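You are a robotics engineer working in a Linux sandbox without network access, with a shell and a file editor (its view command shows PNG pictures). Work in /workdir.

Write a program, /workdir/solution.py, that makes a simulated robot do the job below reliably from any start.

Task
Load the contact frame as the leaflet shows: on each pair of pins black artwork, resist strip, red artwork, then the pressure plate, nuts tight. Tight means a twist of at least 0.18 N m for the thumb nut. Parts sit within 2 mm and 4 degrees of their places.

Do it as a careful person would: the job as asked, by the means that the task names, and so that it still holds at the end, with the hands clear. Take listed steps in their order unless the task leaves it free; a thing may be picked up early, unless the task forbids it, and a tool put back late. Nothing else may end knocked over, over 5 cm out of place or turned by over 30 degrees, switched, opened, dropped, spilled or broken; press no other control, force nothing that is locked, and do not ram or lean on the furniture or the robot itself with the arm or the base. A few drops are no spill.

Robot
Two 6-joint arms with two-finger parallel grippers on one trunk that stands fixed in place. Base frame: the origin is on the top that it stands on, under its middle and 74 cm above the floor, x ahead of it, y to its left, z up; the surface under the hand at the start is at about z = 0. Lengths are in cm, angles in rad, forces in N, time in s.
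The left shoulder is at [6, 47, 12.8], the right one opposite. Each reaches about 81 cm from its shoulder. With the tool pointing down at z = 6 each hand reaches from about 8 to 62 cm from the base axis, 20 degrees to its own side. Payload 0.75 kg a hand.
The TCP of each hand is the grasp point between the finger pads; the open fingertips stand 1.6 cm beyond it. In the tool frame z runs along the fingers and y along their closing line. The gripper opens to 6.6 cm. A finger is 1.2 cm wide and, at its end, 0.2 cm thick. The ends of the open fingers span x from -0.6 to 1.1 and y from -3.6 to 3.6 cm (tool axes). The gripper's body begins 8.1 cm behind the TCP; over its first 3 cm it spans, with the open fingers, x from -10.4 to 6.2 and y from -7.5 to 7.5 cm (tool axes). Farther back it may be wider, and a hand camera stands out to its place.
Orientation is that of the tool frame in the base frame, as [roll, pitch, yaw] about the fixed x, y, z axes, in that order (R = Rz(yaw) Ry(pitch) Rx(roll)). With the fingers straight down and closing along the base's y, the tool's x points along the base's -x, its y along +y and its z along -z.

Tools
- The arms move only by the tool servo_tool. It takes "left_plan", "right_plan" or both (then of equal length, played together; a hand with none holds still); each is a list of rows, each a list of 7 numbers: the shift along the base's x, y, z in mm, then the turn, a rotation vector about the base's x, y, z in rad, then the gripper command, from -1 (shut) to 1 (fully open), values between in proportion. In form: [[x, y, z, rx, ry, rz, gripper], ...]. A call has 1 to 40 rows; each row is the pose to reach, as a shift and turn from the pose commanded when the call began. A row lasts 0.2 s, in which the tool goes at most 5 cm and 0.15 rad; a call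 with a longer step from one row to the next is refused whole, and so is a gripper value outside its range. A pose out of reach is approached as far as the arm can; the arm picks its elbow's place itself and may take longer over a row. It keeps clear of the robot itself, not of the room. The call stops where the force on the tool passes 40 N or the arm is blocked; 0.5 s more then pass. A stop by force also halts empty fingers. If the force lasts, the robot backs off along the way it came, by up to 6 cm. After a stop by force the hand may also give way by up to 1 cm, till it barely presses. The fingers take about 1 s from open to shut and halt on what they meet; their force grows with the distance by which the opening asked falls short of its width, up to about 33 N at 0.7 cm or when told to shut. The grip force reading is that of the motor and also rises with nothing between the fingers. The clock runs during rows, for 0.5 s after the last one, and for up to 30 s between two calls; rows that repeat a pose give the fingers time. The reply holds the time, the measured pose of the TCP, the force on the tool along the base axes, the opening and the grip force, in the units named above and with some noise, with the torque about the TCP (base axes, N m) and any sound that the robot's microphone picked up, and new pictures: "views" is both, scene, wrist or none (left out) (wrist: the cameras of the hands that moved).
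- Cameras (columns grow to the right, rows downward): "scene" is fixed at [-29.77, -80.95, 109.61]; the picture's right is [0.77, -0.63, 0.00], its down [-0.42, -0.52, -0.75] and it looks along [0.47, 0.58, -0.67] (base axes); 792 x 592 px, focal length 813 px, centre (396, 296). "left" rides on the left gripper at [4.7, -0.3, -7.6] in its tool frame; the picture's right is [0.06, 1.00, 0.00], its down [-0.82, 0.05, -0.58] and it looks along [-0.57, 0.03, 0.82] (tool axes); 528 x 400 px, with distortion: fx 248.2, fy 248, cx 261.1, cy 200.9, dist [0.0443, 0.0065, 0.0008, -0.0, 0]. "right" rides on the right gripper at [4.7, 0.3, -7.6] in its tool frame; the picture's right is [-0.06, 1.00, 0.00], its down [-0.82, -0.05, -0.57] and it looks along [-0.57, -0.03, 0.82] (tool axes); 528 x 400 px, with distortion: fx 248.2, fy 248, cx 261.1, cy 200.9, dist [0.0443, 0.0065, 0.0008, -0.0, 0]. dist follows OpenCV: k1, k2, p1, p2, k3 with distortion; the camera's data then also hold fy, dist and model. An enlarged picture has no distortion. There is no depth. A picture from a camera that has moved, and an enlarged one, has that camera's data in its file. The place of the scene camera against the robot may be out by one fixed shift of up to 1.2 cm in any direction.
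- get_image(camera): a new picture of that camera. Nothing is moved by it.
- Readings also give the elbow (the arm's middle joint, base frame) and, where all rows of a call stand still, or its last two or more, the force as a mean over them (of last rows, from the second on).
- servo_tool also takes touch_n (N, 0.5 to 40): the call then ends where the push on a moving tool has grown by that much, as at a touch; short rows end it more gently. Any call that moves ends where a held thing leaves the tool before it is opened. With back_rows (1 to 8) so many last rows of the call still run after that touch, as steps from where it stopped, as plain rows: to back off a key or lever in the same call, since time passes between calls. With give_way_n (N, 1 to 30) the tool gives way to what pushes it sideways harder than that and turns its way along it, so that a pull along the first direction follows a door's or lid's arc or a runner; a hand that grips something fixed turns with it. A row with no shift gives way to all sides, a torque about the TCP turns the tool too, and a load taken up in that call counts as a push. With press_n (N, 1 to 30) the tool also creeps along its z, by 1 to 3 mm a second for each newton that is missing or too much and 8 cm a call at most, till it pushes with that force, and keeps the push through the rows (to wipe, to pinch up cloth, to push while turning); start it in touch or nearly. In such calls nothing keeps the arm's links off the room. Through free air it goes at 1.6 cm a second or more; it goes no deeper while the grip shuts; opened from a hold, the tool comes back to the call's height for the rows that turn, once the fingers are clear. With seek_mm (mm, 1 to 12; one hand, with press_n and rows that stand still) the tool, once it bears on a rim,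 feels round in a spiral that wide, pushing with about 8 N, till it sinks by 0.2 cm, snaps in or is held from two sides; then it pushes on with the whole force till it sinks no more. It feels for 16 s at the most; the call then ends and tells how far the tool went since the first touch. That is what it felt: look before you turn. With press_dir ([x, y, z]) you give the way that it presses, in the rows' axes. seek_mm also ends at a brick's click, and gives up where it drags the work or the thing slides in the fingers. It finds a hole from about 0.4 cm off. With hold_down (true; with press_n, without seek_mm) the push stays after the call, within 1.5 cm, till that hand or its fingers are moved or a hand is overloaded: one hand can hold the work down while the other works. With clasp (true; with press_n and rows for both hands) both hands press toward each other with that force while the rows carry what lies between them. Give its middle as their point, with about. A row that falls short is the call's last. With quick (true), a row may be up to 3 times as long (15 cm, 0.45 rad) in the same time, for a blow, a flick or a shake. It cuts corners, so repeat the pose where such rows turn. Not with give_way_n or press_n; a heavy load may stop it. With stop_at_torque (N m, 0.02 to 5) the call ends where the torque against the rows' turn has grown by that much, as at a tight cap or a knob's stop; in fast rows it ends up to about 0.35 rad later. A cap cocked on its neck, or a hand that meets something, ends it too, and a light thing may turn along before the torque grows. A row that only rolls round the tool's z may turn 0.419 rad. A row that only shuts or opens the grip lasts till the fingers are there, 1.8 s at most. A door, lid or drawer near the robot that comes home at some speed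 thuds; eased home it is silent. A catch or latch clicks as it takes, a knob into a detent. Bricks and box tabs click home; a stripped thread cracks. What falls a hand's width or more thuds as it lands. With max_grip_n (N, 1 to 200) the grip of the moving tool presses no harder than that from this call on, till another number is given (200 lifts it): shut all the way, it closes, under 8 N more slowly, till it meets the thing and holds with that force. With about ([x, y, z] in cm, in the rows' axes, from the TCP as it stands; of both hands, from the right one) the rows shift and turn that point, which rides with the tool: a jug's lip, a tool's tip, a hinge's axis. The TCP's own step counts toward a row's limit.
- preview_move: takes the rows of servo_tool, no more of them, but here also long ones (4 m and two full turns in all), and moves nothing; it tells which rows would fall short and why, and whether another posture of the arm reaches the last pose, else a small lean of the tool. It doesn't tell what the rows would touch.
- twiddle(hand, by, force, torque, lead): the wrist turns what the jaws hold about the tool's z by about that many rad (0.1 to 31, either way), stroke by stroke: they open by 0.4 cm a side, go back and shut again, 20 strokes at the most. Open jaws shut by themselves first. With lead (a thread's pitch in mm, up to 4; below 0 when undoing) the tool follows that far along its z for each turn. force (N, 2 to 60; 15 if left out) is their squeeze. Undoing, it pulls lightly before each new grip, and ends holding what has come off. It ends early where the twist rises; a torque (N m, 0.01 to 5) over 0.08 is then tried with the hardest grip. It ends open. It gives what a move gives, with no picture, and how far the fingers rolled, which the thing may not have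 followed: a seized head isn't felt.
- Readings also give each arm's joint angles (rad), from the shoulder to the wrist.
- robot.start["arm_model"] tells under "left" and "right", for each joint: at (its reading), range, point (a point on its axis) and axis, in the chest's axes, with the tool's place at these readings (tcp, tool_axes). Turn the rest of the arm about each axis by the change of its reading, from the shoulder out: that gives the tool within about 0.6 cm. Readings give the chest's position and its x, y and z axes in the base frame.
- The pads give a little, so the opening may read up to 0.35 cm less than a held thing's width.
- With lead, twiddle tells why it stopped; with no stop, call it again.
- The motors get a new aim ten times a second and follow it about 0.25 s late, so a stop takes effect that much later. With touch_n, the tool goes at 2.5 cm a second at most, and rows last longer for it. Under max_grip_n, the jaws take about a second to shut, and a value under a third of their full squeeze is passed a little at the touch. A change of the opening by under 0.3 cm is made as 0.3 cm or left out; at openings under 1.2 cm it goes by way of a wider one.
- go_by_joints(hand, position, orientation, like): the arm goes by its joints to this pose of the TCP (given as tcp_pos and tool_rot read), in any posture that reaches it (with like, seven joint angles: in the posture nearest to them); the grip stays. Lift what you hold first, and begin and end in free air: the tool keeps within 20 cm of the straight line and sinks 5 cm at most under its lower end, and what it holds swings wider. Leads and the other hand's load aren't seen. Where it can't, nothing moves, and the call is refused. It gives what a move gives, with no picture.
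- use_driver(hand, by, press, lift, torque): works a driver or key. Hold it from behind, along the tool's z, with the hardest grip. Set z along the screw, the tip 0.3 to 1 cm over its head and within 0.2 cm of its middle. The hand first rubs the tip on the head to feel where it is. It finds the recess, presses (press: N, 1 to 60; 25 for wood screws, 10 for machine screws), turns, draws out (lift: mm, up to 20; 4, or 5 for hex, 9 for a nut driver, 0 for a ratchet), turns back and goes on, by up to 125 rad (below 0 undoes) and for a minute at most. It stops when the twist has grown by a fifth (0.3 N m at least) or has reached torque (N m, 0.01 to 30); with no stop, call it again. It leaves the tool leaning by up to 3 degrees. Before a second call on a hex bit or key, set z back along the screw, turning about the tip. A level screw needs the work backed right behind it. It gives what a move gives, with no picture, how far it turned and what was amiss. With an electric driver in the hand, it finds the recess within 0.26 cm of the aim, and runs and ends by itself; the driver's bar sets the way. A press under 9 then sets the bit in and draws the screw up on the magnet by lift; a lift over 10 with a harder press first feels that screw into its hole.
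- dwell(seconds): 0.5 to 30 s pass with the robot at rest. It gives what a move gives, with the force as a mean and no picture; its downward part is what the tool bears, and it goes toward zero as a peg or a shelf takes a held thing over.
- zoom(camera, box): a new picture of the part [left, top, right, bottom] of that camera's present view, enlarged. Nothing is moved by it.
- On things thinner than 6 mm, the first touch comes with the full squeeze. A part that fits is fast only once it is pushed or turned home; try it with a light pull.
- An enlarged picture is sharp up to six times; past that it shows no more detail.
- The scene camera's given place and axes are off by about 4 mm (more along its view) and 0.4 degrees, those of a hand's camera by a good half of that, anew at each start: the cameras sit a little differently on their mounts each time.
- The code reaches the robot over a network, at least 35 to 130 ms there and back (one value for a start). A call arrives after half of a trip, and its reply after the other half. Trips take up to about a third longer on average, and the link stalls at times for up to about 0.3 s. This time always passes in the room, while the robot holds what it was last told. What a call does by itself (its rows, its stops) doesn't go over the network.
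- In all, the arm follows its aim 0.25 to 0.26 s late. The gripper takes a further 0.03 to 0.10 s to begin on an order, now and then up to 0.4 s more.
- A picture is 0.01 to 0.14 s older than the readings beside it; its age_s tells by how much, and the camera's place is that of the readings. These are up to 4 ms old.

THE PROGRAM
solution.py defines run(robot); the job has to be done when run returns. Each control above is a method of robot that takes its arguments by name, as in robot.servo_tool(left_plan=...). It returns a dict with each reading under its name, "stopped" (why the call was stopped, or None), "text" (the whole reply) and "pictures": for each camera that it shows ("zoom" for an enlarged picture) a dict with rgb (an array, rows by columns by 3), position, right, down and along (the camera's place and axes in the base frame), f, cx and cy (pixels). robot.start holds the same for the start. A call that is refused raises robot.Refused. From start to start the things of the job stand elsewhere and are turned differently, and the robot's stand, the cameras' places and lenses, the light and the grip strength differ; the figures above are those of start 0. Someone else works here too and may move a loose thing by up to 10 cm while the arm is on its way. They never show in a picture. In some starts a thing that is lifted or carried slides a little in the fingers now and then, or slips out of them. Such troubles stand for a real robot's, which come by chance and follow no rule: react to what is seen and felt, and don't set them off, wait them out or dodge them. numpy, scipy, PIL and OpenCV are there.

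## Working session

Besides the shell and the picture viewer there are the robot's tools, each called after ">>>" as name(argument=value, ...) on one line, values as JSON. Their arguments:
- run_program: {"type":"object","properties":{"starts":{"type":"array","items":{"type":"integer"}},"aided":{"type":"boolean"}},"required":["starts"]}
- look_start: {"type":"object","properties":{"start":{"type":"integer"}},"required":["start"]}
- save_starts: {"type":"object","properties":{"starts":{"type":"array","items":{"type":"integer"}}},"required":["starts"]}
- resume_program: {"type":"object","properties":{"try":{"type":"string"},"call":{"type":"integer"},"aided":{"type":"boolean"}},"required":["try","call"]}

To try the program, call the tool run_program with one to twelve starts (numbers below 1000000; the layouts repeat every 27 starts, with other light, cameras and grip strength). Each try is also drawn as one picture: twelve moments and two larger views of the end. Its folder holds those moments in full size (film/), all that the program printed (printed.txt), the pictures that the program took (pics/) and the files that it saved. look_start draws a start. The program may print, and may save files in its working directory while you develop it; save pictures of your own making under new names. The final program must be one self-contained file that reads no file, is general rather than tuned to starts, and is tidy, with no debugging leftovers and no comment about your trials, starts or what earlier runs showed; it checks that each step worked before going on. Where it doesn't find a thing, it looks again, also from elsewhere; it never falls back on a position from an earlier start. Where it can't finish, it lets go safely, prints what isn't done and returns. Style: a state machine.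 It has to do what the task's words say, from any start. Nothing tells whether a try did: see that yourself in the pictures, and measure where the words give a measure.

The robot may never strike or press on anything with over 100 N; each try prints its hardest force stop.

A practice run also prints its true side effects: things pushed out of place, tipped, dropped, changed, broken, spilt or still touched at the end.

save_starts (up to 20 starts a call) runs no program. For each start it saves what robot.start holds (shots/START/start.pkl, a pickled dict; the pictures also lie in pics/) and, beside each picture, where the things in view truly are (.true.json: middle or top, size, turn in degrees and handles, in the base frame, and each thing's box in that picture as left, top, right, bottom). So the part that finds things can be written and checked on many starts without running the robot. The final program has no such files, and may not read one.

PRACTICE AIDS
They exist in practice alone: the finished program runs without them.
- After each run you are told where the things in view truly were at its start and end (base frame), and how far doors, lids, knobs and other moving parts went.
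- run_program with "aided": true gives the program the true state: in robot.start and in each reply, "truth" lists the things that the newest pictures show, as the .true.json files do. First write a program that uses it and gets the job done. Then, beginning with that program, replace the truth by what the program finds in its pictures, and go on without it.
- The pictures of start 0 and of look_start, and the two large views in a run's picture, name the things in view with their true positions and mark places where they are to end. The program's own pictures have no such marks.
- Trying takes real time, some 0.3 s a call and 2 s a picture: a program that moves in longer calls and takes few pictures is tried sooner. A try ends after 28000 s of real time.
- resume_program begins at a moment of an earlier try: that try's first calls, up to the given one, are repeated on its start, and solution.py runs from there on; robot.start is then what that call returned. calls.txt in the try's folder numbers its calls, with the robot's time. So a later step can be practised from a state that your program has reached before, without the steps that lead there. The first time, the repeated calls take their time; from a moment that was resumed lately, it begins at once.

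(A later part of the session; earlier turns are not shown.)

View /workdir/v/a.png

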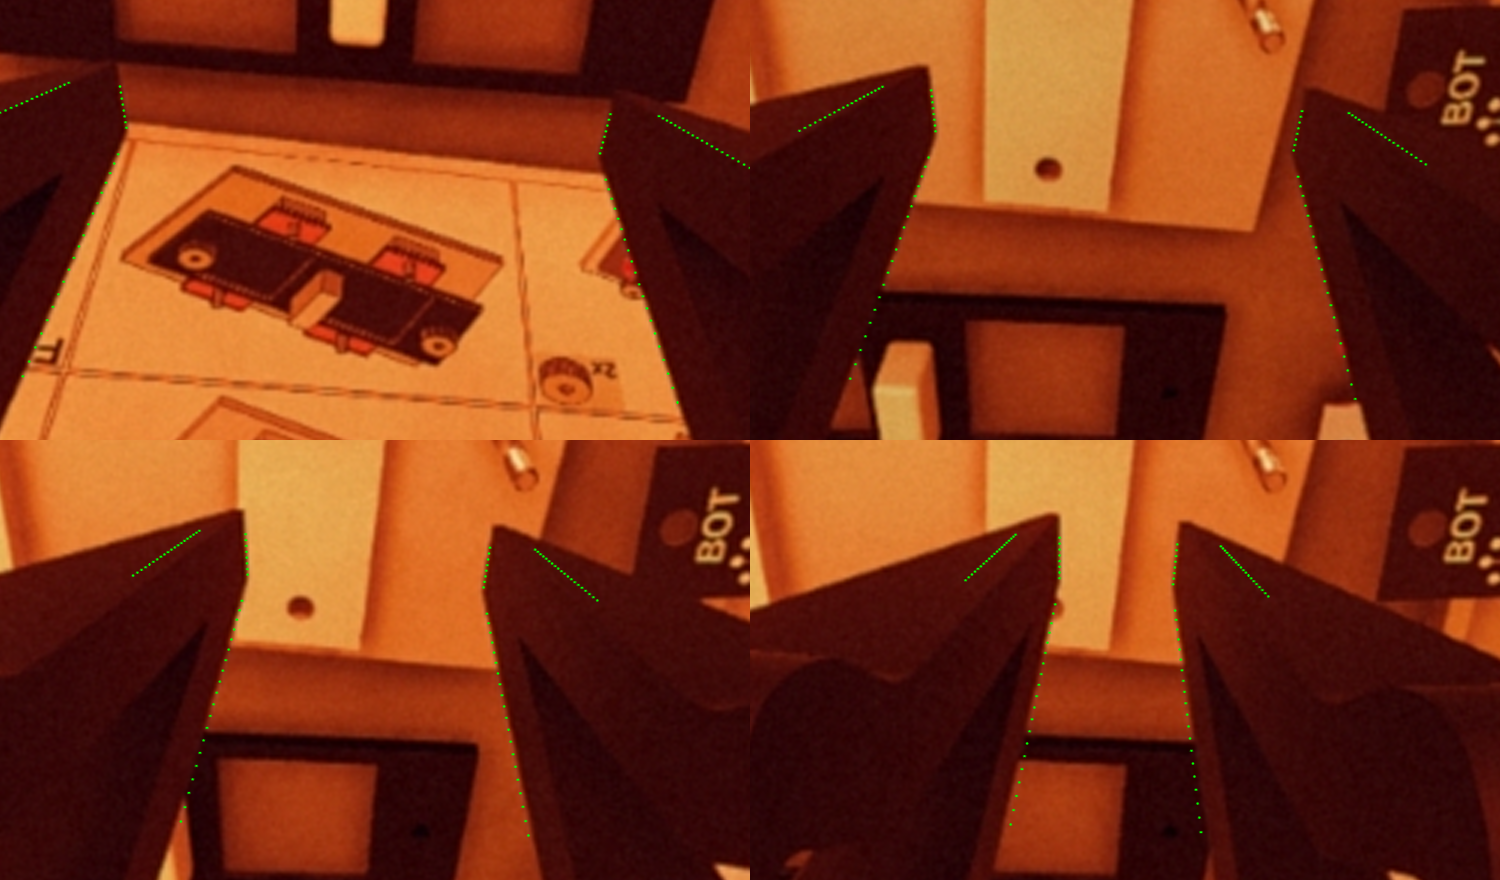

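```bash
cd /workdir && ls && ls src runs && cat src/10_geom.py && cat src/20_edges.py
```

```text
cal1.pkl
cal1.py
cal2.py
cal3.py
cal4.py
cal5.py
cal6.py
cal7.py
cal8.py
cal9.py
dv.py
exphead.py
geomfit.py
kin.py
pics
runs
shots
solution.py
src
start0
v
runs:
003_start0
004_start5
005_start0
006_start0
006_start1
006_start10
006_start9
007_start0
008_start1

src:
10_geom.py
20_edges.py
import copy
from dataclasses import dataclass, field

import cv2
import numpy as np
from scipy.spatial.transform import Rotation

# ---------------------------------------------------------------------------
# Geometry. Lengths are in cm, poses are 4 x 4 matrices.
# ---------------------------------------------------------------------------

X_AXIS, Y_AXIS, Z_AXIS = np.eye(3)
DEG = np.pi / 180


def unit(v):
    v = np.asarray(v, float)
    return v / np.maximum(np.linalg.norm(v, axis=-1, keepdims=True), 1e-12)


def norm(v):
    return float(np.linalg.norm(v))


def wrap(angle, period=2 * np.pi):
    return (angle + period / 2) % period - period / 2


def rot(vector):
    return cv2.Rodrigues(np.asarray(vector, float))[0]


def rot_vector(R):
    return Rotation.from_matrix(R).as_rotvec()


def pose(position=(0, 0, 0), R=None):
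    T = np.eye(4)
    T[:3, 3] = position
    if R is not None:
        T[:3, :3] = R
    return T


def shift(x=0.0, y=0.0, z=0.0):
    return pose((x, y, z))


def turn(axis, angle):
    return pose(R=rot(np.asarray(axis) * angle))


def flat_pose(x, y, z, yaw):
    return pose((x, y, z), rot(Z_AXIS * yaw))


def inv(T):
    return pose(-T[:3, :3].T @ T[:3, 3], T[:3, :3].T)


def apply(T, points):
    return np.asarray(points, float) @ T[:3, :3].T + T[:3, 3]


def yaw_of(T):
    return float(np.arctan2(T[1, 0], T[0, 0]))


def angle_between(a, b):
    return float(np.arccos(np.clip(unit(a) @ unit(b), -1, 1)))


def rot_between(a, b):
    """The least rotation that takes direction a to direction b."""
    return rot(unit(np.cross(a, b)) * angle_between(a, b))


def pose_gap(A, B):
    """Shift and rotation vector, in base axes, that lead from pose A to pose B."""
    return np.r_[B[:3, 3] - A[:3, 3], rot_vector(B[:3, :3] @ A[:3, :3].T)]


def moved(T, gap):
    return pose(T[:3, 3] + gap[:3], rot(gap[3:]) @ T[:3, :3])


# ---------------------------------------------------------------------------
# Pictures, and fitting a part's edges to them
# ---------------------------------------------------------------------------

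# How the (red, green) values change from outside an edge to inside it.
BRIGHT, DARK, RED, EITHER = (0.4, 0.92), (-0.7, -0.7), (0.45, -0.9), (0.0, 0.0)


class View:
    """One picture with its lens. Points are given in the camera's own axes."""

    def __init__(self, picture):
        self.rgb = picture["rgb"]
        self.size = np.array(self.rgb.shape[1::-1])
        axes = np.c_[picture["right"], picture["down"], picture["along"]]
        self.read_pose = pose(picture["position"], Rotation.from_matrix(axes).as_matrix())
        self.f = np.array([picture["f"], picture.get("fy", picture["f"])], float)
        self.centre = np.array([picture["cx"], picture["cy"]], float) - 0.5
        self.dist = np.array(picture.get("dist", np.zeros(5)), float)
        self.free = np.ones(self.rgb.shape[:2], np.uint8)
        self.smoothed = {}

    def pixels(self, points):
        xy = points[..., :2] / np.maximum(points[..., 2:], 0.05)
        if self.dist.any():
            k1, k2, p1, p2, k3 = self.dist
            x, y = xy[..., 0], xy[..., 1]
            r2 = np.minimum(x * x + y * y, 4.0)
            gain = 1 + r2 * (k1 + r2 * (k2 + r2 * k3))
            xy = np.stack([x * gain + 2 * p1 * x * y + p2 * (r2 + 2 * x * x),
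                           y * gain + p1 * (r2 + 2 * y * y) + 2 * p2 * x * y], -1)
        return xy * self.f + self.centre

    def shows(self, pixels, margin=3):
        inside = np.all((pixels >= margin) & (pixels <= self.size - 1 - margin), -1)
        at = np.clip(np.rint(pixels), 0, self.size - 1).astype(int)
        return inside & (self.free[at[..., 1], at[..., 0]] > 0)

    def sample(self, pixels, blur=0.8):
        """Red and green values at these pixels (the safelight leaves no blue)."""
        if blur not in self.smoothed:
            self.smoothed[blur] = cv2.GaussianBlur(self.rgb[..., :2].astype(np.float32), (0, 0), blur)
        grid = pixels.reshape(-1, pixels.shape[-2], 2).astype(np.float32)
        values = cv2.remap(self.smoothed[blur], grid, None, cv2.INTER_LINEAR,
                           borderMode=cv2.BORDER_REPLICATE)
        return values.reshape(pixels.shape)


@dataclass
class Edges:
    """Points on edges, with the edge's direction, the way to its inside, and its look."""
    at: np.ndarray
    along: np.ndarray
    inward: np.ndarray
    tone: np.ndarray
    weight: np.ndarray

    @staticmethod
    def make(at, along, inward, tone, weight):
        def each(v):
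            return np.broadcast_to(np.asarray(v, float), (len(at), np.shape(v)[-1]))
        return Edges(at, each(along), each(inward), each(tone), np.full(len(at), float(weight)))

    @staticmethod
    def join(parts):
        return Edges(*(np.concatenate(column) for column in zip(*(p.columns() for p in parts))))

    def columns(self):
        return self.at, self.along, self.inward, self.tone, self.weight

    def only(self, keep):
        return Edges(*(column[keep] for column in self.columns()))

    def placed(self, T):
        R = T[:3, :3].T
        return Edges(apply(T, self.at), self.along @ R, self.inward @ R, self.tone, self.weight)


def line(a, b, inward, tone, weight=1.0, step=0.2, trim=0.1):
    a, b = np.asarray(a, float), np.asarray(b, float)
    length = norm(b - a)
    s = np.linspace(trim, length - trim, max(2, int(length / step)))
    return Edges.make(a + np.outer(s, unit(b - a)), unit(b - a), inward, tone, weight)


def circle(centre, radius, tone, weight=1.0, count=24):
    angle = (np.arange(count) + 0.5) * 2 * np.pi / count
    out = np.c_[np.cos(angle), np.sin(angle), np.zeros(count)]
    return Edges.make(np.asarray(centre) + radius * out, np.cross(Z_AXIS, out), -out, tone, weight)


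def box_outline(eye, centre, half, z_range, tone, weight=1.0, step=0.2, silhouette=False):
    """A block's top edges; with silhouette, the lower edge of each side that faces the eye."""
    centre, parts = np.array([*centre, 0.0]), []
    for k, axis, other in ((0, X_AXIS, Y_AXIS), (1, Y_AXIS, X_AXIS)):
        for out in (axis, -axis):
            middle = centre + out * half[k]
            facing = (eye - middle) @ out > 0
            middle = middle + Z_AXIS * z_range[0 if facing and silhouette else 1]
            parts.append(line(middle - other * half[1 - k], middle + other * half[1 - k],
                              -out, tone, weight, step))
    return Edges.join(parts)


def rod_sides(eye, foot, radius, z_range, tone, weight=1.0, step=0.1):
    """The two outlines of an upright cylinder."""
    foot = np.array([*foot, 0.0])
    to_eye = (eye - foot) * (1, 1, 0)
    cos = min(radius / max(norm(to_eye), 1e-6), 1.0)
    parts = []
    for side in (-1, 1):
        out = rot(Z_AXIS * side * np.arccos(cos)) @ unit(to_eye)
        a, b = (foot + out * radius + Z_AXIS * z for z in z_range)
        parts.append(line(a, b, -out, tone, weight, step, trim=0.05))
    edges = Edges.join(parts)
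    return edges.only(np.full(len(edges.at), cos < 0.4))


@dataclass
class Solid:
    """A block or an upright rod that hides what lies behind it."""
    T: np.ndarray
    half: tuple
    round: bool = False

    def placed(self, T):
        return Solid(T @ self.T, self.half, self.round)

    def hides(self, eye, points, margin):
        back = inv(self.T)
        start = apply(back, eye)
        ray = apply(back, points) - start
        ray[np.abs(ray) < 1e-9] = 1e-9
        half = np.asarray(self.half) + margin
        ends = (np.stack([-half, half])[:, None] - start) / ray
        enter, leave = ends.min(0).max(1), ends.max(0).min(1)
        if self.round:
            a, b = (ray[:, :2] ** 2).sum(1), ray[:, :2] @ start[:2]
            root = b * b - a * (start[:2] @ start[:2] - half[0] ** 2)
            spread = np.sqrt(np.maximum(root, 0))
            enter = np.maximum(enter, (-b - spread) / a)
            leave = np.where(root > 0, np.minimum(leave, (-b + spread) / a), -1)
        return (enter < leave) & (leave > 0) & (enter < 1)


def block(centre, half, z_range, round=False):
    low, high = z_range
    return Solid(shift(*centre, (low + high) / 2), (*half, (high - low) / 2), round)


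def rod(centre, radius, z_range):
    return block(centre, (radius, radius), z_range, round=True)


def unhidden(edges, eye, solids, margin):
    keep = np.ones(len(edges.at), bool)
    for solid in solids:
        keep &= ~solid.hides(eye, edges.at, margin)
    return edges.only(keep)


def seen_edges(shape, T, others=()):
    """The edges of a shape at pose T in camera axes that neither it nor the other solids hide."""
    eye = inv(T)[:3, 3]
    edges = unhidden(shape.edges(eye), eye, shape.solids, -0.02)
    return unhidden(edges, eye, [solid.placed(inv(T)) for solid in others], 0.12)


def project_edges(view, edges, T):
    """Pixel and inward pixel normal of each edge point, and whether the picture shows it."""
    placed = edges.placed(T)
    pixels = view.pixels(placed.at)
    tangent = unit(view.pixels(placed.at + 0.01 * placed.along) - pixels)
    normal = np.c_[-tangent[:, 1], tangent[:, 0]]
    inward = view.pixels(placed.at + 0.01 * placed.inward) - pixels
    normal *= np.where((normal * inward).sum(1) < 0, -1, 1)[:, None]
    return pixels, normal, view.shows(pixels) & (placed.at[:, 2] > 1)


def edge_strength(view, pixels, normal, tone, offsets, blur):
    """The step in colour, of the expected kind, at each offset along each normal."""
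    tangent = np.c_[-normal[:, 1], normal[:, 0]]
    spacing = offsets[1] - offsets[0]
    steps = np.r_[offsets - spacing / 2, offsets[-1] + spacing / 2]
    track = pixels[:, None] + normal[:, None] * steps[:, None]
    values = sum(view.sample(track + tangent[:, None] * k * blur, blur) for k in (-2, 0, 2)) / 3
    slope = np.diff(values, axis=1) / spacing * blur
    strength = np.where(tone.any(1)[:, None], np.maximum((slope * tone[:, None]).sum(2), 0),
                        np.linalg.norm(slope, axis=2))
    return strength * view.shows(track[:, 1:], 1)


def edge_candidates(view, pixels, normal, tone, reach):
    """Offsets and credibility of the three clearest edges along each normal."""
    blur = 0.8 if reach <= 5 else 1.3 if reach <= 14 else 2.2
    spacing = 1.0 if reach <= 14 else 2.0
    offsets = np.arange(-reach - spacing, reach + 1.5 * spacing, spacing)
    strength = edge_strength(view, pixels, normal, tone, offsets, blur)
    before, here, after = strength[:, :-2], strength[:, 1:-1], strength[:, 2:]
    peak = np.where((here > before) & (here >= after), here, 0)
    fine = 0.5 * (before - after) / np.minimum(before - 2 * here + after, -1e-6)
    best = np.argsort(-peak, axis=1)[:, :3]
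    where = np.take_along_axis(offsets[1:-1] + spacing * np.clip(fine, -0.5, 0.5), best, 1)
    peak = np.take_along_axis(peak, best, 1)
    credit = peak ** 2 / (peak ** 2 + 2.5 ** 2) * np.sqrt(peak / np.maximum(peak[:, :1], 1e-6))
    return where, credit


@dataclass
class Fit:
    T: np.ndarray           # the shape's pose in camera axes
    support: float          # share of its visible edge points that the pictures confirm
    count: int              # number of those visible points
    covariance: np.ndarray  # of shift and turn, in the shape's own axes

    def spread(self, point=(0, 0, 0)):
        """How uncertain a point of the shape is, along each of the shape's axes."""
        J = np.c_[np.eye(3), np.cross(np.eye(3), point).T]
        return np.sqrt(np.diag(J @ self.covariance @ J.T))


def fit_shape(views, shape, T, freedom, reaches, others=(), anchor=None):
    """Moves a shape, from pose T in camera axes, onto its edges in views from one camera place.

    freedom gives the expected deviation from anchor along and about the shape's own axes,
    reaches how far edges are sought in each round (cm, at the shape).
    """
    anchor = T if anchor is None else anchor
    prior = np.diag(1 / np.asarray(freedom, float) ** 2)
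    information, support, count = prior, 0.0, 0
    for reach in reaches:
        edges, found = seen_edges(shape, T, others), []
        for view in views:
            pixels, normal, shown = project_edges(view, edges, T)
            if shown.sum() < 3:
                continue
            part = edges.only(shown)
            scale = view.f[0] / np.median(apply(T, part.at)[:, 2])
            width = max(2.0, np.ceil(reach * scale))
            offsets, credit = edge_candidates(view, pixels[shown], normal[shown], part.tone, width)
            base = (pixels[shown] * normal[shown]).sum(1)
            noise = 0.35 + 0.004 * scale
            found.append((view, part, normal[shown], base[:, None] + offsets, credit, width, noise))
        if not found:
            return Fit(T, 0.0, 0, np.linalg.inv(prior))
        for narrowing in (0.6, 0.45, 0.33, 0.25, 0.2):
            off = inv(anchor) @ T
            information = prior.copy()
            pull = -prior @ np.r_[off[:3, 3], rot_vector(off[:3, :3])]
            support, count = 0.0, 0
            for view, part, normal, targets, credit, width, noise in found:
                points = apply(T, part.at)
                miss = targets - (view.pixels(points) * normal).sum(1)[:, None]
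                sigma = max(width * narrowing, 1.6 * noise)
                share = credit * np.exp(-0.5 * (miss / sigma) ** 2)
                share /= share.sum(1, keepdims=True) + 0.15
                nf = normal * view.f / points[:, 2:]
                slope = np.c_[nf, -(nf * points[:, :2]).sum(1) / points[:, 2]] @ T[:3, :3]
                J = np.c_[slope, np.cross(part.at, slope)]
                weight = part.weight / max(sigma, 2.5 * noise) ** 2
                information += (J * (share.sum(1) * weight)[:, None]).T @ J
                pull += J.T @ ((share * miss).sum(1) * weight)
                support += (credit * (np.abs(miss) < 3 * noise)).max(1) @ part.weight
                count += part.weight.sum()
            step = np.linalg.solve(information, pull)
            T = T @ pose(step[:3], rot(step[3:]))
    return Fit(T, support / count, int(count), np.linalg.inv(information))


def slide_onto(view, shape, T, reach, turns=(0.0,), others=()):
    """Coarse search: swings the line of sight by up to reach pixels till the edges match best."""
    edges = seen_edges(shape, T, others)
    image = cv2.GaussianBlur(view.rgb[..., :2].astype(np.float32), (0, 0), 1.6)
    slopes = [cv2.Sobel(image, cv2.CV_32F, dx, 1 - dx) / 8 * view.free[..., None] for dx in (1, 0)]
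    span = np.arange(-reach, reach + 1, max(2, reach // 14))
    shifts = np.stack(np.meshgrid(span, span), -1).reshape(-1, 2)
    best = (-1.0, T)
    for angle in turns:
        turned = T @ turn(Z_AXIS, angle)
        pixels, normal, shown = project_edges(view, edges, turned)
        use = np.flatnonzero(shown)[::max(1, shown.sum() // 150)]
        if len(use) < 5:
            continue
        at = np.clip(np.rint(pixels[use] + shifts[:, None]), 0, view.size - 1).astype(int)
        slope = sum(s[at[..., 1], at[..., 0]] * normal[use, k, None] for k, s in enumerate(slopes))
        tone = edges.tone[use]
        strength = np.where(tone.any(1), np.maximum((slope * tone).sum(2), 0),
                            np.linalg.norm(slope, axis=2))
        score = strength / (strength + 3) @ edges.weight[use] / edges.weight[use].sum()
        if score.max() > best[0]:
            middle = apply(turned, edges.at[use]).mean(0)
            aim = middle / middle[2] + np.r_[shifts[score.argmax()] / view.f, 0]
            best = (score.max(), pose(R=rot_between(middle, aim)) @ turned)
    return best[1]
```

```bash
cd /workdir && cat dv.py kin.py exphead.py && cat cal1.py | head -120 && cat cal7.py | head -120
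```

```text
import cv2, numpy as np, json, glob, pickle, os
def mont(ims, cols=3, out='v/a.png', scale=1.0, labels=None):
    ims=[cv2.imread(i) if isinstance(i,str) else i for i in ims]
    ims=[cv2.cvtColor(i,cv2.COLOR_GRAY2BGR) if i.ndim==2 else i for i in ims]
    if scale!=1: ims=[cv2.resize(i,None,fx=scale,fy=scale,interpolation=cv2.INTER_AREA if scale<1 else cv2.INTER_CUBIC) for i in ims]
    h=max(i.shape[0] for i in ims); w=max(i.shape[1] for i in ims)
    cols=min(cols,len(ims)); rows=(len(ims)+cols-1)//cols
    M=np.zeros((rows*h,cols*w,3),np.uint8)
    for k,i in enumerate(ims):
        y,x=k//cols*h,k%cols*w
        M[y:y+i.shape[0],x:x+i.shape[1]]=i
        if labels: cv2.putText(M,str(labels[k]),(x+5,y+18),0,0.55,(255,255,255),1,cv2.LINE_AA)
    cv2.imwrite(out,M)
def last(n=1): return sorted(glob.glob('runs/*'))[-n]
def loadpic(path):
    p=json.load(open(path[:-4]+'.json'))
    for k in ('position','right','down','along','dist'):
        if k in p: p[k]=np.array(p[k],float)
    p['rgb']=cv2.imread(path)[:,:,::-1].copy()
    return p
import numpy as np, cv2
from scipy.spatial.transform import Rotation as Rot
def rotv(w): return cv2.Rodrigues(np.asarray(w,float))[0]
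def logr(R): return Rot.from_matrix(R).as_rotvec()
def pose(p,R):
    T=np.eye(4); T[:3,:3]=R; T[:3,3]=p; return T
class Chain:
    def __init__(s,start,h):
        m=start['arm_model'][h]; s.idx=[i for i,a in enumerate(m['axis']) if np.linalg.norm(a)>0.5]
        c=np.array(start['chest position'])
        s.q0=np.array(m['at'])[s.idx]; s.pt=np.array(m['point'])[s.idx]+c
        a=np.array(m['axis'])[s.idx]; s.ax=a/np.linalg.norm(a,axis=1)[:,None]; s.rng=np.array(m['range'])[s.idx]
        s.T0=pose(np.array(m['tcp'])+c,Rot.from_matrix(np.array(m['tool_axes']).T).as_matrix())
    def fk(s,q,jac=False):
        T=np.eye(4); A=[];P=[]
        for i in range(6):
            A.append(T[:3,:3]@s.ax[i]); P.append(T[:3,:3]@s.pt[i]+T[:3,3])
            R=rotv(s.ax[i]*(q[i]-s.q0[i])); T=T@pose(s.pt[i]-R@s.pt[i],R)
        T=T@s.T0
        if not jac: return T
        A=np.array(A);P=np.array(P)
        return T,np.vstack([np.cross(A,T[:3,3]-P).T,A.T])
    def ik(s,T,q):
        q=np.array(q,float)
        for i in range(30):
            F,J=s.fk(q,True); e=np.r_[T[:3,3]-F[:3,3],logr(T[:3,:3]@F[:3,:3].T)]
            if np.abs(e).max()<1e-6: break
            d=np.linalg.solve(J,e); q+=d*min(1,0.3/np.abs(d).max())
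        return q
def tool(r,h): return pose(r[h+'_tcp_pos'],Rot.from_euler('xyz',r[h+'_tool_rot']).as_matrix())
import numpy as np, pickle, time
from scipy.spatial.transform import Rotation as Rot
LOG=[]
def slim(r):
    d={k:v for k,v in r.items() if k!='pictures'}
    d['pictures']={c:{a:b for a,b in p.items() if a!='rgb'} for c,p in r.get('pictures',{}).items()}
    return d
DOWN=np.diag([-1.,1,-1])
class Arm:
    def __init__(s,robot,h):
        s.robot=robot; s.h=h; s.read(robot.start); s.cp=s.p.copy(); s.cR=s.R.copy(); s.g=1
    def read(s,r):
        s.r=r; s.p=np.array(r[s.h+'_tcp_pos']); s.R=Rot.from_euler('xyz',r[s.h+'_tool_rot']).as_matrix()
    def go(s,p,R=None,hold=0,v=3.0,tag='',**kw):
        p=np.array(p,float); R=s.cR if R is None else R
        d=p-s.cp; w=Rot.from_matrix(R@s.cR.T).as_rotvec()
        n=int(max(1,np.ceil(np.linalg.norm(d)/v),np.ceil(np.linalg.norm(w)/0.14)))
        rows=[list(d*10*min(1,(i+1)/n))+list(w*min(1,(i+1)/n))+[s.g] for i in range(n+hold)]
        r=s.robot.servo_tool(**{s.h+'_plan':rows},**kw); s.read(r); s.cp=p; s.cR=R
        LOG.append((tag,p,R,slim(r)))
        if r['stopped']: print(tag,r['stopped'])
        return r
def Rz(a): return Rot.from_euler('z',a,degrees=True).as_matrix()
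def Ry(a): return Rot.from_euler('y',a,degrees=True).as_matrix()
def Rx(a): return Rot.from_euler('x',a,degrees=True).as_matrix()
exec(open('src/10_geom.py').read()+open('src/20_edges.py').read())
from dv import *
import kin, time
np.set_printoptions(suppress=True,linewidth=200,precision=3)
def draw(view,shape,T,others=(),im=None,col=(0,255,0),k=1):
    if im is None: im=cv2.resize(view.rgb[:,:,::-1],None,fx=k,fy=k,interpolation=cv2.INTER_CUBIC)
    e=seen_edges(shape,T,others); px,n,sh=project_edges(view,e,T)
    for u in px[sh]: cv2.circle(im,tuple(np.rint(((u+.5)*k-.5)*16).astype(int)),10,col,-1,cv2.LINE_AA,4)
    return im
class FrameP:
    names='bx by bz hx hy yb zb xh rh ys rs zs rt'.split()
    def __init__(s,**kw):
        s.p=dict(bx=7.98,by=11.98,bz=0.935,hx=6.9,hy=1.9,yb=5,zb=2.2,xh=5.6,rh=.40,ys=10,rs=.3,zs=5.4,rt=0.22); s.p.update(kw); s.__dict__.update(s.p)
        s.solids=[block((0,y*s.yb),(s.hx,s.hy),(s.bz,s.zb)) for y in(-1,1)]+[rod((0,y*s.ys),s.rs,(s.bz,s.zs-.06)) for y in (-1,1)]
    def edges(s,eye):
        E=[box_outline(eye,(0,0),(s.bx,s.by),(0,s.bz),BRIGHT,0.4,0.301)]
        for y in (-1,1):
            E.append(box_outline(eye,(0,y*s.yb),(s.hx,s.hy),(s.bz,s.zb),BRIGHT,step=0.2013))
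            for x in (-1,1): E.append(circle((x*s.xh,y*s.yb,s.zb),s.rh,DARK))
            E.append(rod_sides(eye,(0,y*s.ys),s.rs,(1.3,5.2),EITHER,0.5))
        return Edges.join(E)
def mask_open(v):
    cv2.fillPoly(v.free,[np.array([(0,168),(176,134),(182,165),(85,400),(0,400)]),np.array([(528,196),(334,143),(326,172),(400,400),(528,400)])],0)
if __name__=='__main__':
    F=FrameP(); W=shift(31,19,0); out={}; ims=[]
    for s in (0,1,9,10):
        d=f'runs/006_start{s}'; st,LOG=pickle.load(open(d+'/log.pkl','rb')); LOG=[l for l in LOG if l[0]=='cal']
        res=[]; t0=time.time()
        for f,l in zip(sorted(glob.glob(d+'/pics/*_left.png'))[1:],LOG):
            v=View(loadpic(f)); mask_open(v); T0=inv(v.read_pose)@W
            T=slide_onto(v,F,T0,32,np.radians([-4,-2,0,2,4]))
            r=fit_shape([v],F,T,[2,2,2,.1,.1,.1],[0.8,0.5,0.3,0.15,0.1])
            res.append((f,l,v.read_pose,r))
            if len(res)%14==3: ims.append(draw(v,F,T0,im=draw(v,F,r.T),col=(255,100,0)))
        print(s,time.time()-t0,np.array([r[3].support for r in res]).round(2))
        out[s]=(st,[(f,l,C,r.T,r.support,r.covariance) for f,l,C,r in res])
    pickle.dump(out,open('cal1.pkl','wb')); mont(ims[::2],3)
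from geomfit import *
class Base:
    def __init__(s,**kw): s.p={**s.D,**kw}; s.__dict__.update(s.p); s.solids=[]; s.setup()
    def setup(s): pass
class StripP(Base):
    D=dict(hx=6.75,hy=2.5,xh=5.6,rh=.5,z=0.3,tone=0)
    def edges(s,eye):
        t=[DARK,RED,BRIGHT][int(s.tone)]
        return Edges.join([box_outline(eye,(0,0),(s.hx,s.hy),(0,s.z),t,step=0.2013)]+[circle((x*s.xh,0,s.z),s.rh,-np.array(t)) for x in (-1,1)])
class PlateP(Base):
    D=dict(hx=4.2,hy=11.8,z=0.8,wx=3.4,w0=2.0,w1=8.0,kx=2.5,ky=.7,kz=3.35,yh=10,rh=.35,zg=0.0)
    def setup(s): s.solids=[block((0,0),(2.5,.7),(.8,3.3))]
    def edges(s,eye):
        E=[box_outline(eye,(0,0),(s.hx,s.hy),(0,s.z),DARK,silhouette=True,step=0.2013)]
        for y in(-1,1): E.append(box_outline(eye,(0,y*(s.w0+s.w1)/2),(s.wx,(s.w1-s.w0)/2),(s.z,s.zg),-np.array(DARK),silhouette=True,step=0.2213))
        return Edges.join(E)
class HolderP(Base):
    D=dict(hx=7.8,hy=1.4,z=1.4,r=.4,rt=.3,zt=3.8,ch=.1,dx=4.0)
    def setup(s): s.solids=[rod((x*s.dx,0),s.r,(1.4,s.zt-s.ch)) for x in(-1.5,-.5,.5,1.5)]
    def edges(s,eye):
        E=[box_outline(eye,(0,0),(s.hx,s.hy),(0,s.z),DARK,silhouette=True,step=0.2013)]
        for x in(-1.5,-.5,.5,1.5):
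            E+=[circle((x*s.dx,0,s.zt),s.rt,BRIGHT),circle((x*s.dx,0,s.zt-s.ch),s.r,BRIGHT),rod_sides(eye,(x*s.dx,0),s.r,(1.5,3.63),BRIGHT)]
        return Edges.join(E)
class NutP(Base):
    D=dict(r=1.26,rh=.35,z=1.6)
    def edges(s,eye): return Edges.join([circle((0,0,s.z),s.r,BRIGHT,count=48),circle((0,0,s.z),s.rh,DARK)])
if __name__=='__main__':
    out=pickle.load(open('cal1.pkl','rb')); W=shift(31,19,0); st,res=out[0]
    V=[]
    for f,l,C,T,sup,cov in res:
        v=View(loadpic(f)); mask_open(v); V.append((v,T@inv(W)))
    fr=[s.placed(W) for s in FrameP().solids]
    Z={k:View(loadpic(f'runs/007_start0/pics/{k}_zoom.png')) for k in '004 009 014 018 023 028 032 037 042'.split()}
    N={k:View(loadpic([f for f in sorted(glob.glob('runs/007_start0/pics/*_left.png')) if os.path.basename(f)[:3]<k][-1])) for k in Z}
    for v in N.values(): mask_open(v)
    ims=[]
    for name,cls,P,Tw,free,zk in (('B',StripP,dict(tone=0),flat_pose(32.4,40.2,1.4,98*DEG),'hx hy rh','023'),('T',StripP,dict(tone=1),flat_pose(40.3,41.4,1.4,98*DEG),'hx hy rh','028'),
          ('S',StripP,dict(tone=2,z=.2),flat_pose(48.2,42.5,1.4,98*DEG),'hx hy rh','032'),('S2',StripP,dict(tone=2,z=.2),flat_pose(30.7,-3.3,1.4,68*DEG),'hx hy rh',None),
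          ('P',PlateP,{},flat_pose(47.8,19.4,0,3*DEG),'hx z wx w0 w1 zg','037'),('H',HolderP,{},flat_pose(18.35,37.65,0,84*DEG),'hx hy z r rt ch','014'),('N',NutP,{},flat_pose(17.9,14.1,0,0),'rh','018'),('F',FrameP,{},W,'rh','004'),('F',FrameP,{},W,'rs','009')):
        S=cls(**P); items=[]; zs=[]
        if name!='F':
          for v,CW in V:
            r=fit_shape([v],S,CW@Tw,[.2,.2,.2,.01,.01,.03],[.3,.15,.1],[s.placed(CW) for s in fr])
            if r.support>.7 and r.count>0.8*len(S.edges(inv(r.T)[:3,3]).at): items.append([[v],r.T,()]); zs.append((inv(CW)@r.T)[:3,3])
          print(name,len(items),np.mean(zs,0),np.std(zs,0)); 
          if name[0]!='N' and len(items)>1: P=geom_fit(cls,P,items,[k for k in free.split() if k not in('rt','ch')],4,prior=[.1,.1,.1,.005,.005,.02])
        if zk:
            S=cls(**P); T=slide_onto(N[zk],S,inv(N[zk].read_pose)@Tw,32,np.radians([-5,-3,0,3,5]))
            r=fit_shape([N[zk]],S,T,[1,1,1,.05,.05,.1],[.6,.3,.15]); r=fit_shape([N[zk],Z[zk]],S,r.T,[1,1,1,.05,.05,.1],[.2,.1,.05])
            it=[[[N[zk],Z[zk]],r.T,()]]; print('  zoom',name,r.support,end=' '); P=geom_fit(cls,P,it,free.split(),4)
            ims.append(draw(Z[zk],cls(**P),it[0][1]))
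    mont(ims,4,scale=0.9)
```

View /workdir/start0/pics/000_scene.png

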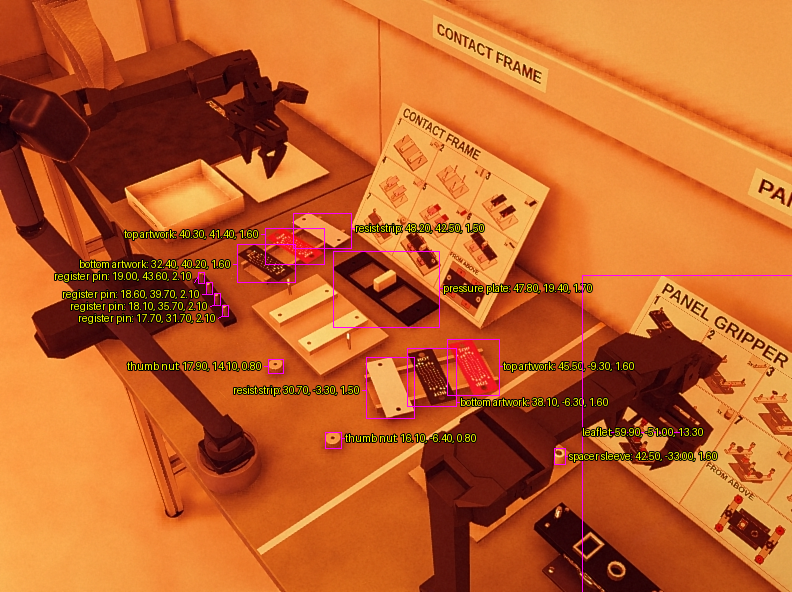

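```bash
cd /workdir && ls shots/0 shots/0/pics 2>/dev/null; cat shots/0/pics/*scene.true.json 2>/dev/null | head -c 3500 || true; cat solution.py | tail -40
```

```text
shots/0:
pics
start.pkl

shots/0/pics:
000_left.json
000_left.png
000_left.true.json
000_right.json
000_right.png
000_right.true.json
000_scene.json
000_scene.png
000_scene.true.json
{"time_s": 0.0, "things": [{"name": "register pin", "centre": [19.0, 43.6, 2.1], "size": [0.8, 0.8, 3.4], "yaw": 84.0, "tilt": 0, "foot_top_z": [0.4, 3.8], "box": [198, 272, 204, 283]}, {"name": "register pin", "centre": [18.6, 39.7, 2.1], "size": [0.8, 0.8, 3.4], "yaw": 84.0, "tilt": 0, "foot_top_z": [0.4, 3.8], "box": [206, 282, 212, 294]}, {"name": "register pin", "centre": [18.1, 35.7, 2.1], "size": [0.8, 0.8, 3.4], "yaw": 84.0, "tilt": 0, "foot_top_z": [0.4, 3.8], "box": [214, 293, 220, 305]}, {"name": "register pin", "centre": [17.7, 31.7, 2.1], "size": [0.8, 0.8, 3.4], "yaw": 84.0, "tilt": 0, "foot_top_z": [0.4, 3.8], "box": [222, 305, 228, 316]}, {"name": "bottom artwork", "centre": [32.4, 40.2, 1.6], "size": [5.0, 13.5, 0.3], "yaw": 8.0, "tilt": 0, "foot_top_z": [1.4, 1.7], "box": [237, 244, 295, 282]}, {"name": "resist strip", "centre": [48.2, 42.5, 1.5], "size": [5.0, 13.5, 0.2], "yaw": 8.0, "tilt": 0, "foot_top_z": [1.4, 1.6], "box": [293, 213, 351, 248]}, {"name": "top artwork", "centre": [40.3, 41.4, 1.6], "size": [5.0, 13.5, 0.3], "yaw": 8.0, "tilt": 0, "foot_top_z": [1.4, 1.7], "box": [265, 228, 324, 264]}, {"name": "bottom artwork", "centre": [38.1, -6.3, 1.6], "size": [5.0, 13.5, 0.3], "yaw": -22.0, "tilt": 0, "foot_top_z": [1.4, 1.7], "box": [407, 348, 456, 406]}, {"name": "resist strip", "centre": [30.7, -3.3, 1.5], "size": [5.0, 13.5, 0.2], "yaw": -22.0, "tilt": 0, "foot_top_z": [1.4, 1.6], "box": [366,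 357, 414, 418]}, {"name": "top artwork", "centre": [45.5, -9.3, 1.6], "size": [5.0, 13.5, 0.3], "yaw": -22.0, "tilt": 0, "foot_top_z": [1.4, 1.7], "box": [447, 339, 499, 395]}, {"name": "pressure plate", "centre": [47.8, 19.4, 1.7], "size": [23.6, 8.4, 3.4], "yaw": -87.0, "tilt": 0, "foot_top_z": [0.0, 3.4], "box": [333, 251, 439, 327]}, {"name": "thumb nut", "centre": [16.1, -6.4, 0.8], "size": [2.6, 2.6, 1.6], "yaw": -75.0, "tilt": 0, "foot_top_z": [0.0, 1.6], "box": [325, 432, 341, 448]}, {"name": "thumb nut", "centre": [17.9, 14.1, 0.8], "size": [2.6, 2.6, 1.6], "yaw": 142.0, "tilt": 0, "foot_top_z": [0.0, 1.6], "box": [268, 359, 283, 373]}, {"name": "leaflet", "centre": [59.9, -51.0, 13.3], "size": [42.0, 19.3, 26.5], "yaw": -90.0, "tilt": 0, "foot_top_z": [0.0, 26.5], "box": [582, 275, 792, 592]}, {"name": "spacer sleeve", "centre": [42.5, -33.0, 1.6], "size": [1.8, 1.7, 2.0], "yaw": 90.0, "tilt": 0, "foot_top_z": [0.6, 2.6], "box": [554, 448, 565, 464]}, {"name": "spacer sleeve", "centre": [36.5, -33.0, 1.6], "size": [1.8, 1.7, 2.0], "yaw": 90.0, "tilt": 0, "foot_top_z": [0.6, 2.6]}]}        c=np.array(start['chest position'])
        s.q0=np.array(m['at'])[s.idx]; s.pt=np.array(m['point'])[s.idx]+c
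        a=np.array(m['axis'])[s.idx]; s.ax=a/np.linalg.norm(a,axis=1)[:,None]; s.rng=np.array(m['range'])[s.idx]
        s.T0=pose(np.array(m['tcp'])+c,Rot.from_matrix(np.array(m['tool_axes']).T).as_matrix())
    def fk(s,q,jac=False):
        T=np.eye(4); A=[];P=[]
        for i in range(6):
            A.append(T[:3,:3]@s.ax[i]); P.append(T[:3,:3]@s.pt[i]+T[:3,3])
            R=rotv(s.ax[i]*(q[i]-s.q0[i])); T=T@pose(s.pt[i]-R@s.pt[i],R)
        T=T@s.T0
        if not jac: return T
        A=np.array(A);P=np.array(P)
        return T,np.vstack([np.cross(A,T[:3,3]-P).T,A.T])
    def ik(s,T,q):
        q=np.array(q,float)
        for i in range(30):
            F,J=s.fk(q,True); e=np.r_[T[:3,3]-F[:3,3],logr(T[:3,:3]@F[:3,:3].T)]
            if np.abs(e).max()<1e-6: break
            d=np.linalg.solve(J,e); q+=d*min(1,0.3/np.abs(d).max())
        return q
def tool(r,h): return pose(r[h+'_tcp_pos'],Rot.from_euler('xyz',r[h+'_tool_rot']).as_matrix())
def run(robot):
    L=Arm(robot,'left'); ch=Chain(robot.start,'left'); rng=np.random.default_rng(2)
    L.go([30,25,22],DOWN); L.go([31,19,13],Ry(15)@DOWN)
    c0=ch.ik(pose(L.cp,L.cR),np.array(L.r['left_joint angles'])[ch.idx]); c=c0.copy(); D=[]
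    d=np.array([3.5,15,9,6,4.5,4.5])*1e-3
    for k in range(150):
        mode=k//50
        tgt=c0+rng.uniform(-1,1,6)*(d+0.012)
        n=(1,3,3)[mode]; cs=[c+(tgt-c)*(i+1)/n for i in range(n)]
        if mode==2: cs+= [tgt,tgt]
        T0=ch.fk(c); rows=[]
        for ci in cs:
            T=ch.fk(ci); rows.append(list((T[:3,3]-T0[:3,3])*10)+list(logr(T[:3,:3]@T0[:3,:3].T))+[1])
        r=robot.servo_tool(left_plan=rows); c=tgt
        q=ch.ik(tool(r,'left'),c); q2=q
        if k%3==0:
            r2=robot.dwell(seconds=0.5); q2=ch.ik(tool(r2,'left'),c)
        D.append((mode,c,q,q2,r['left_wrist_force'],r['left_wrist_torque']))
    pickle.dump((slim(robot.start),D),open('log.pkl','wb'))
```

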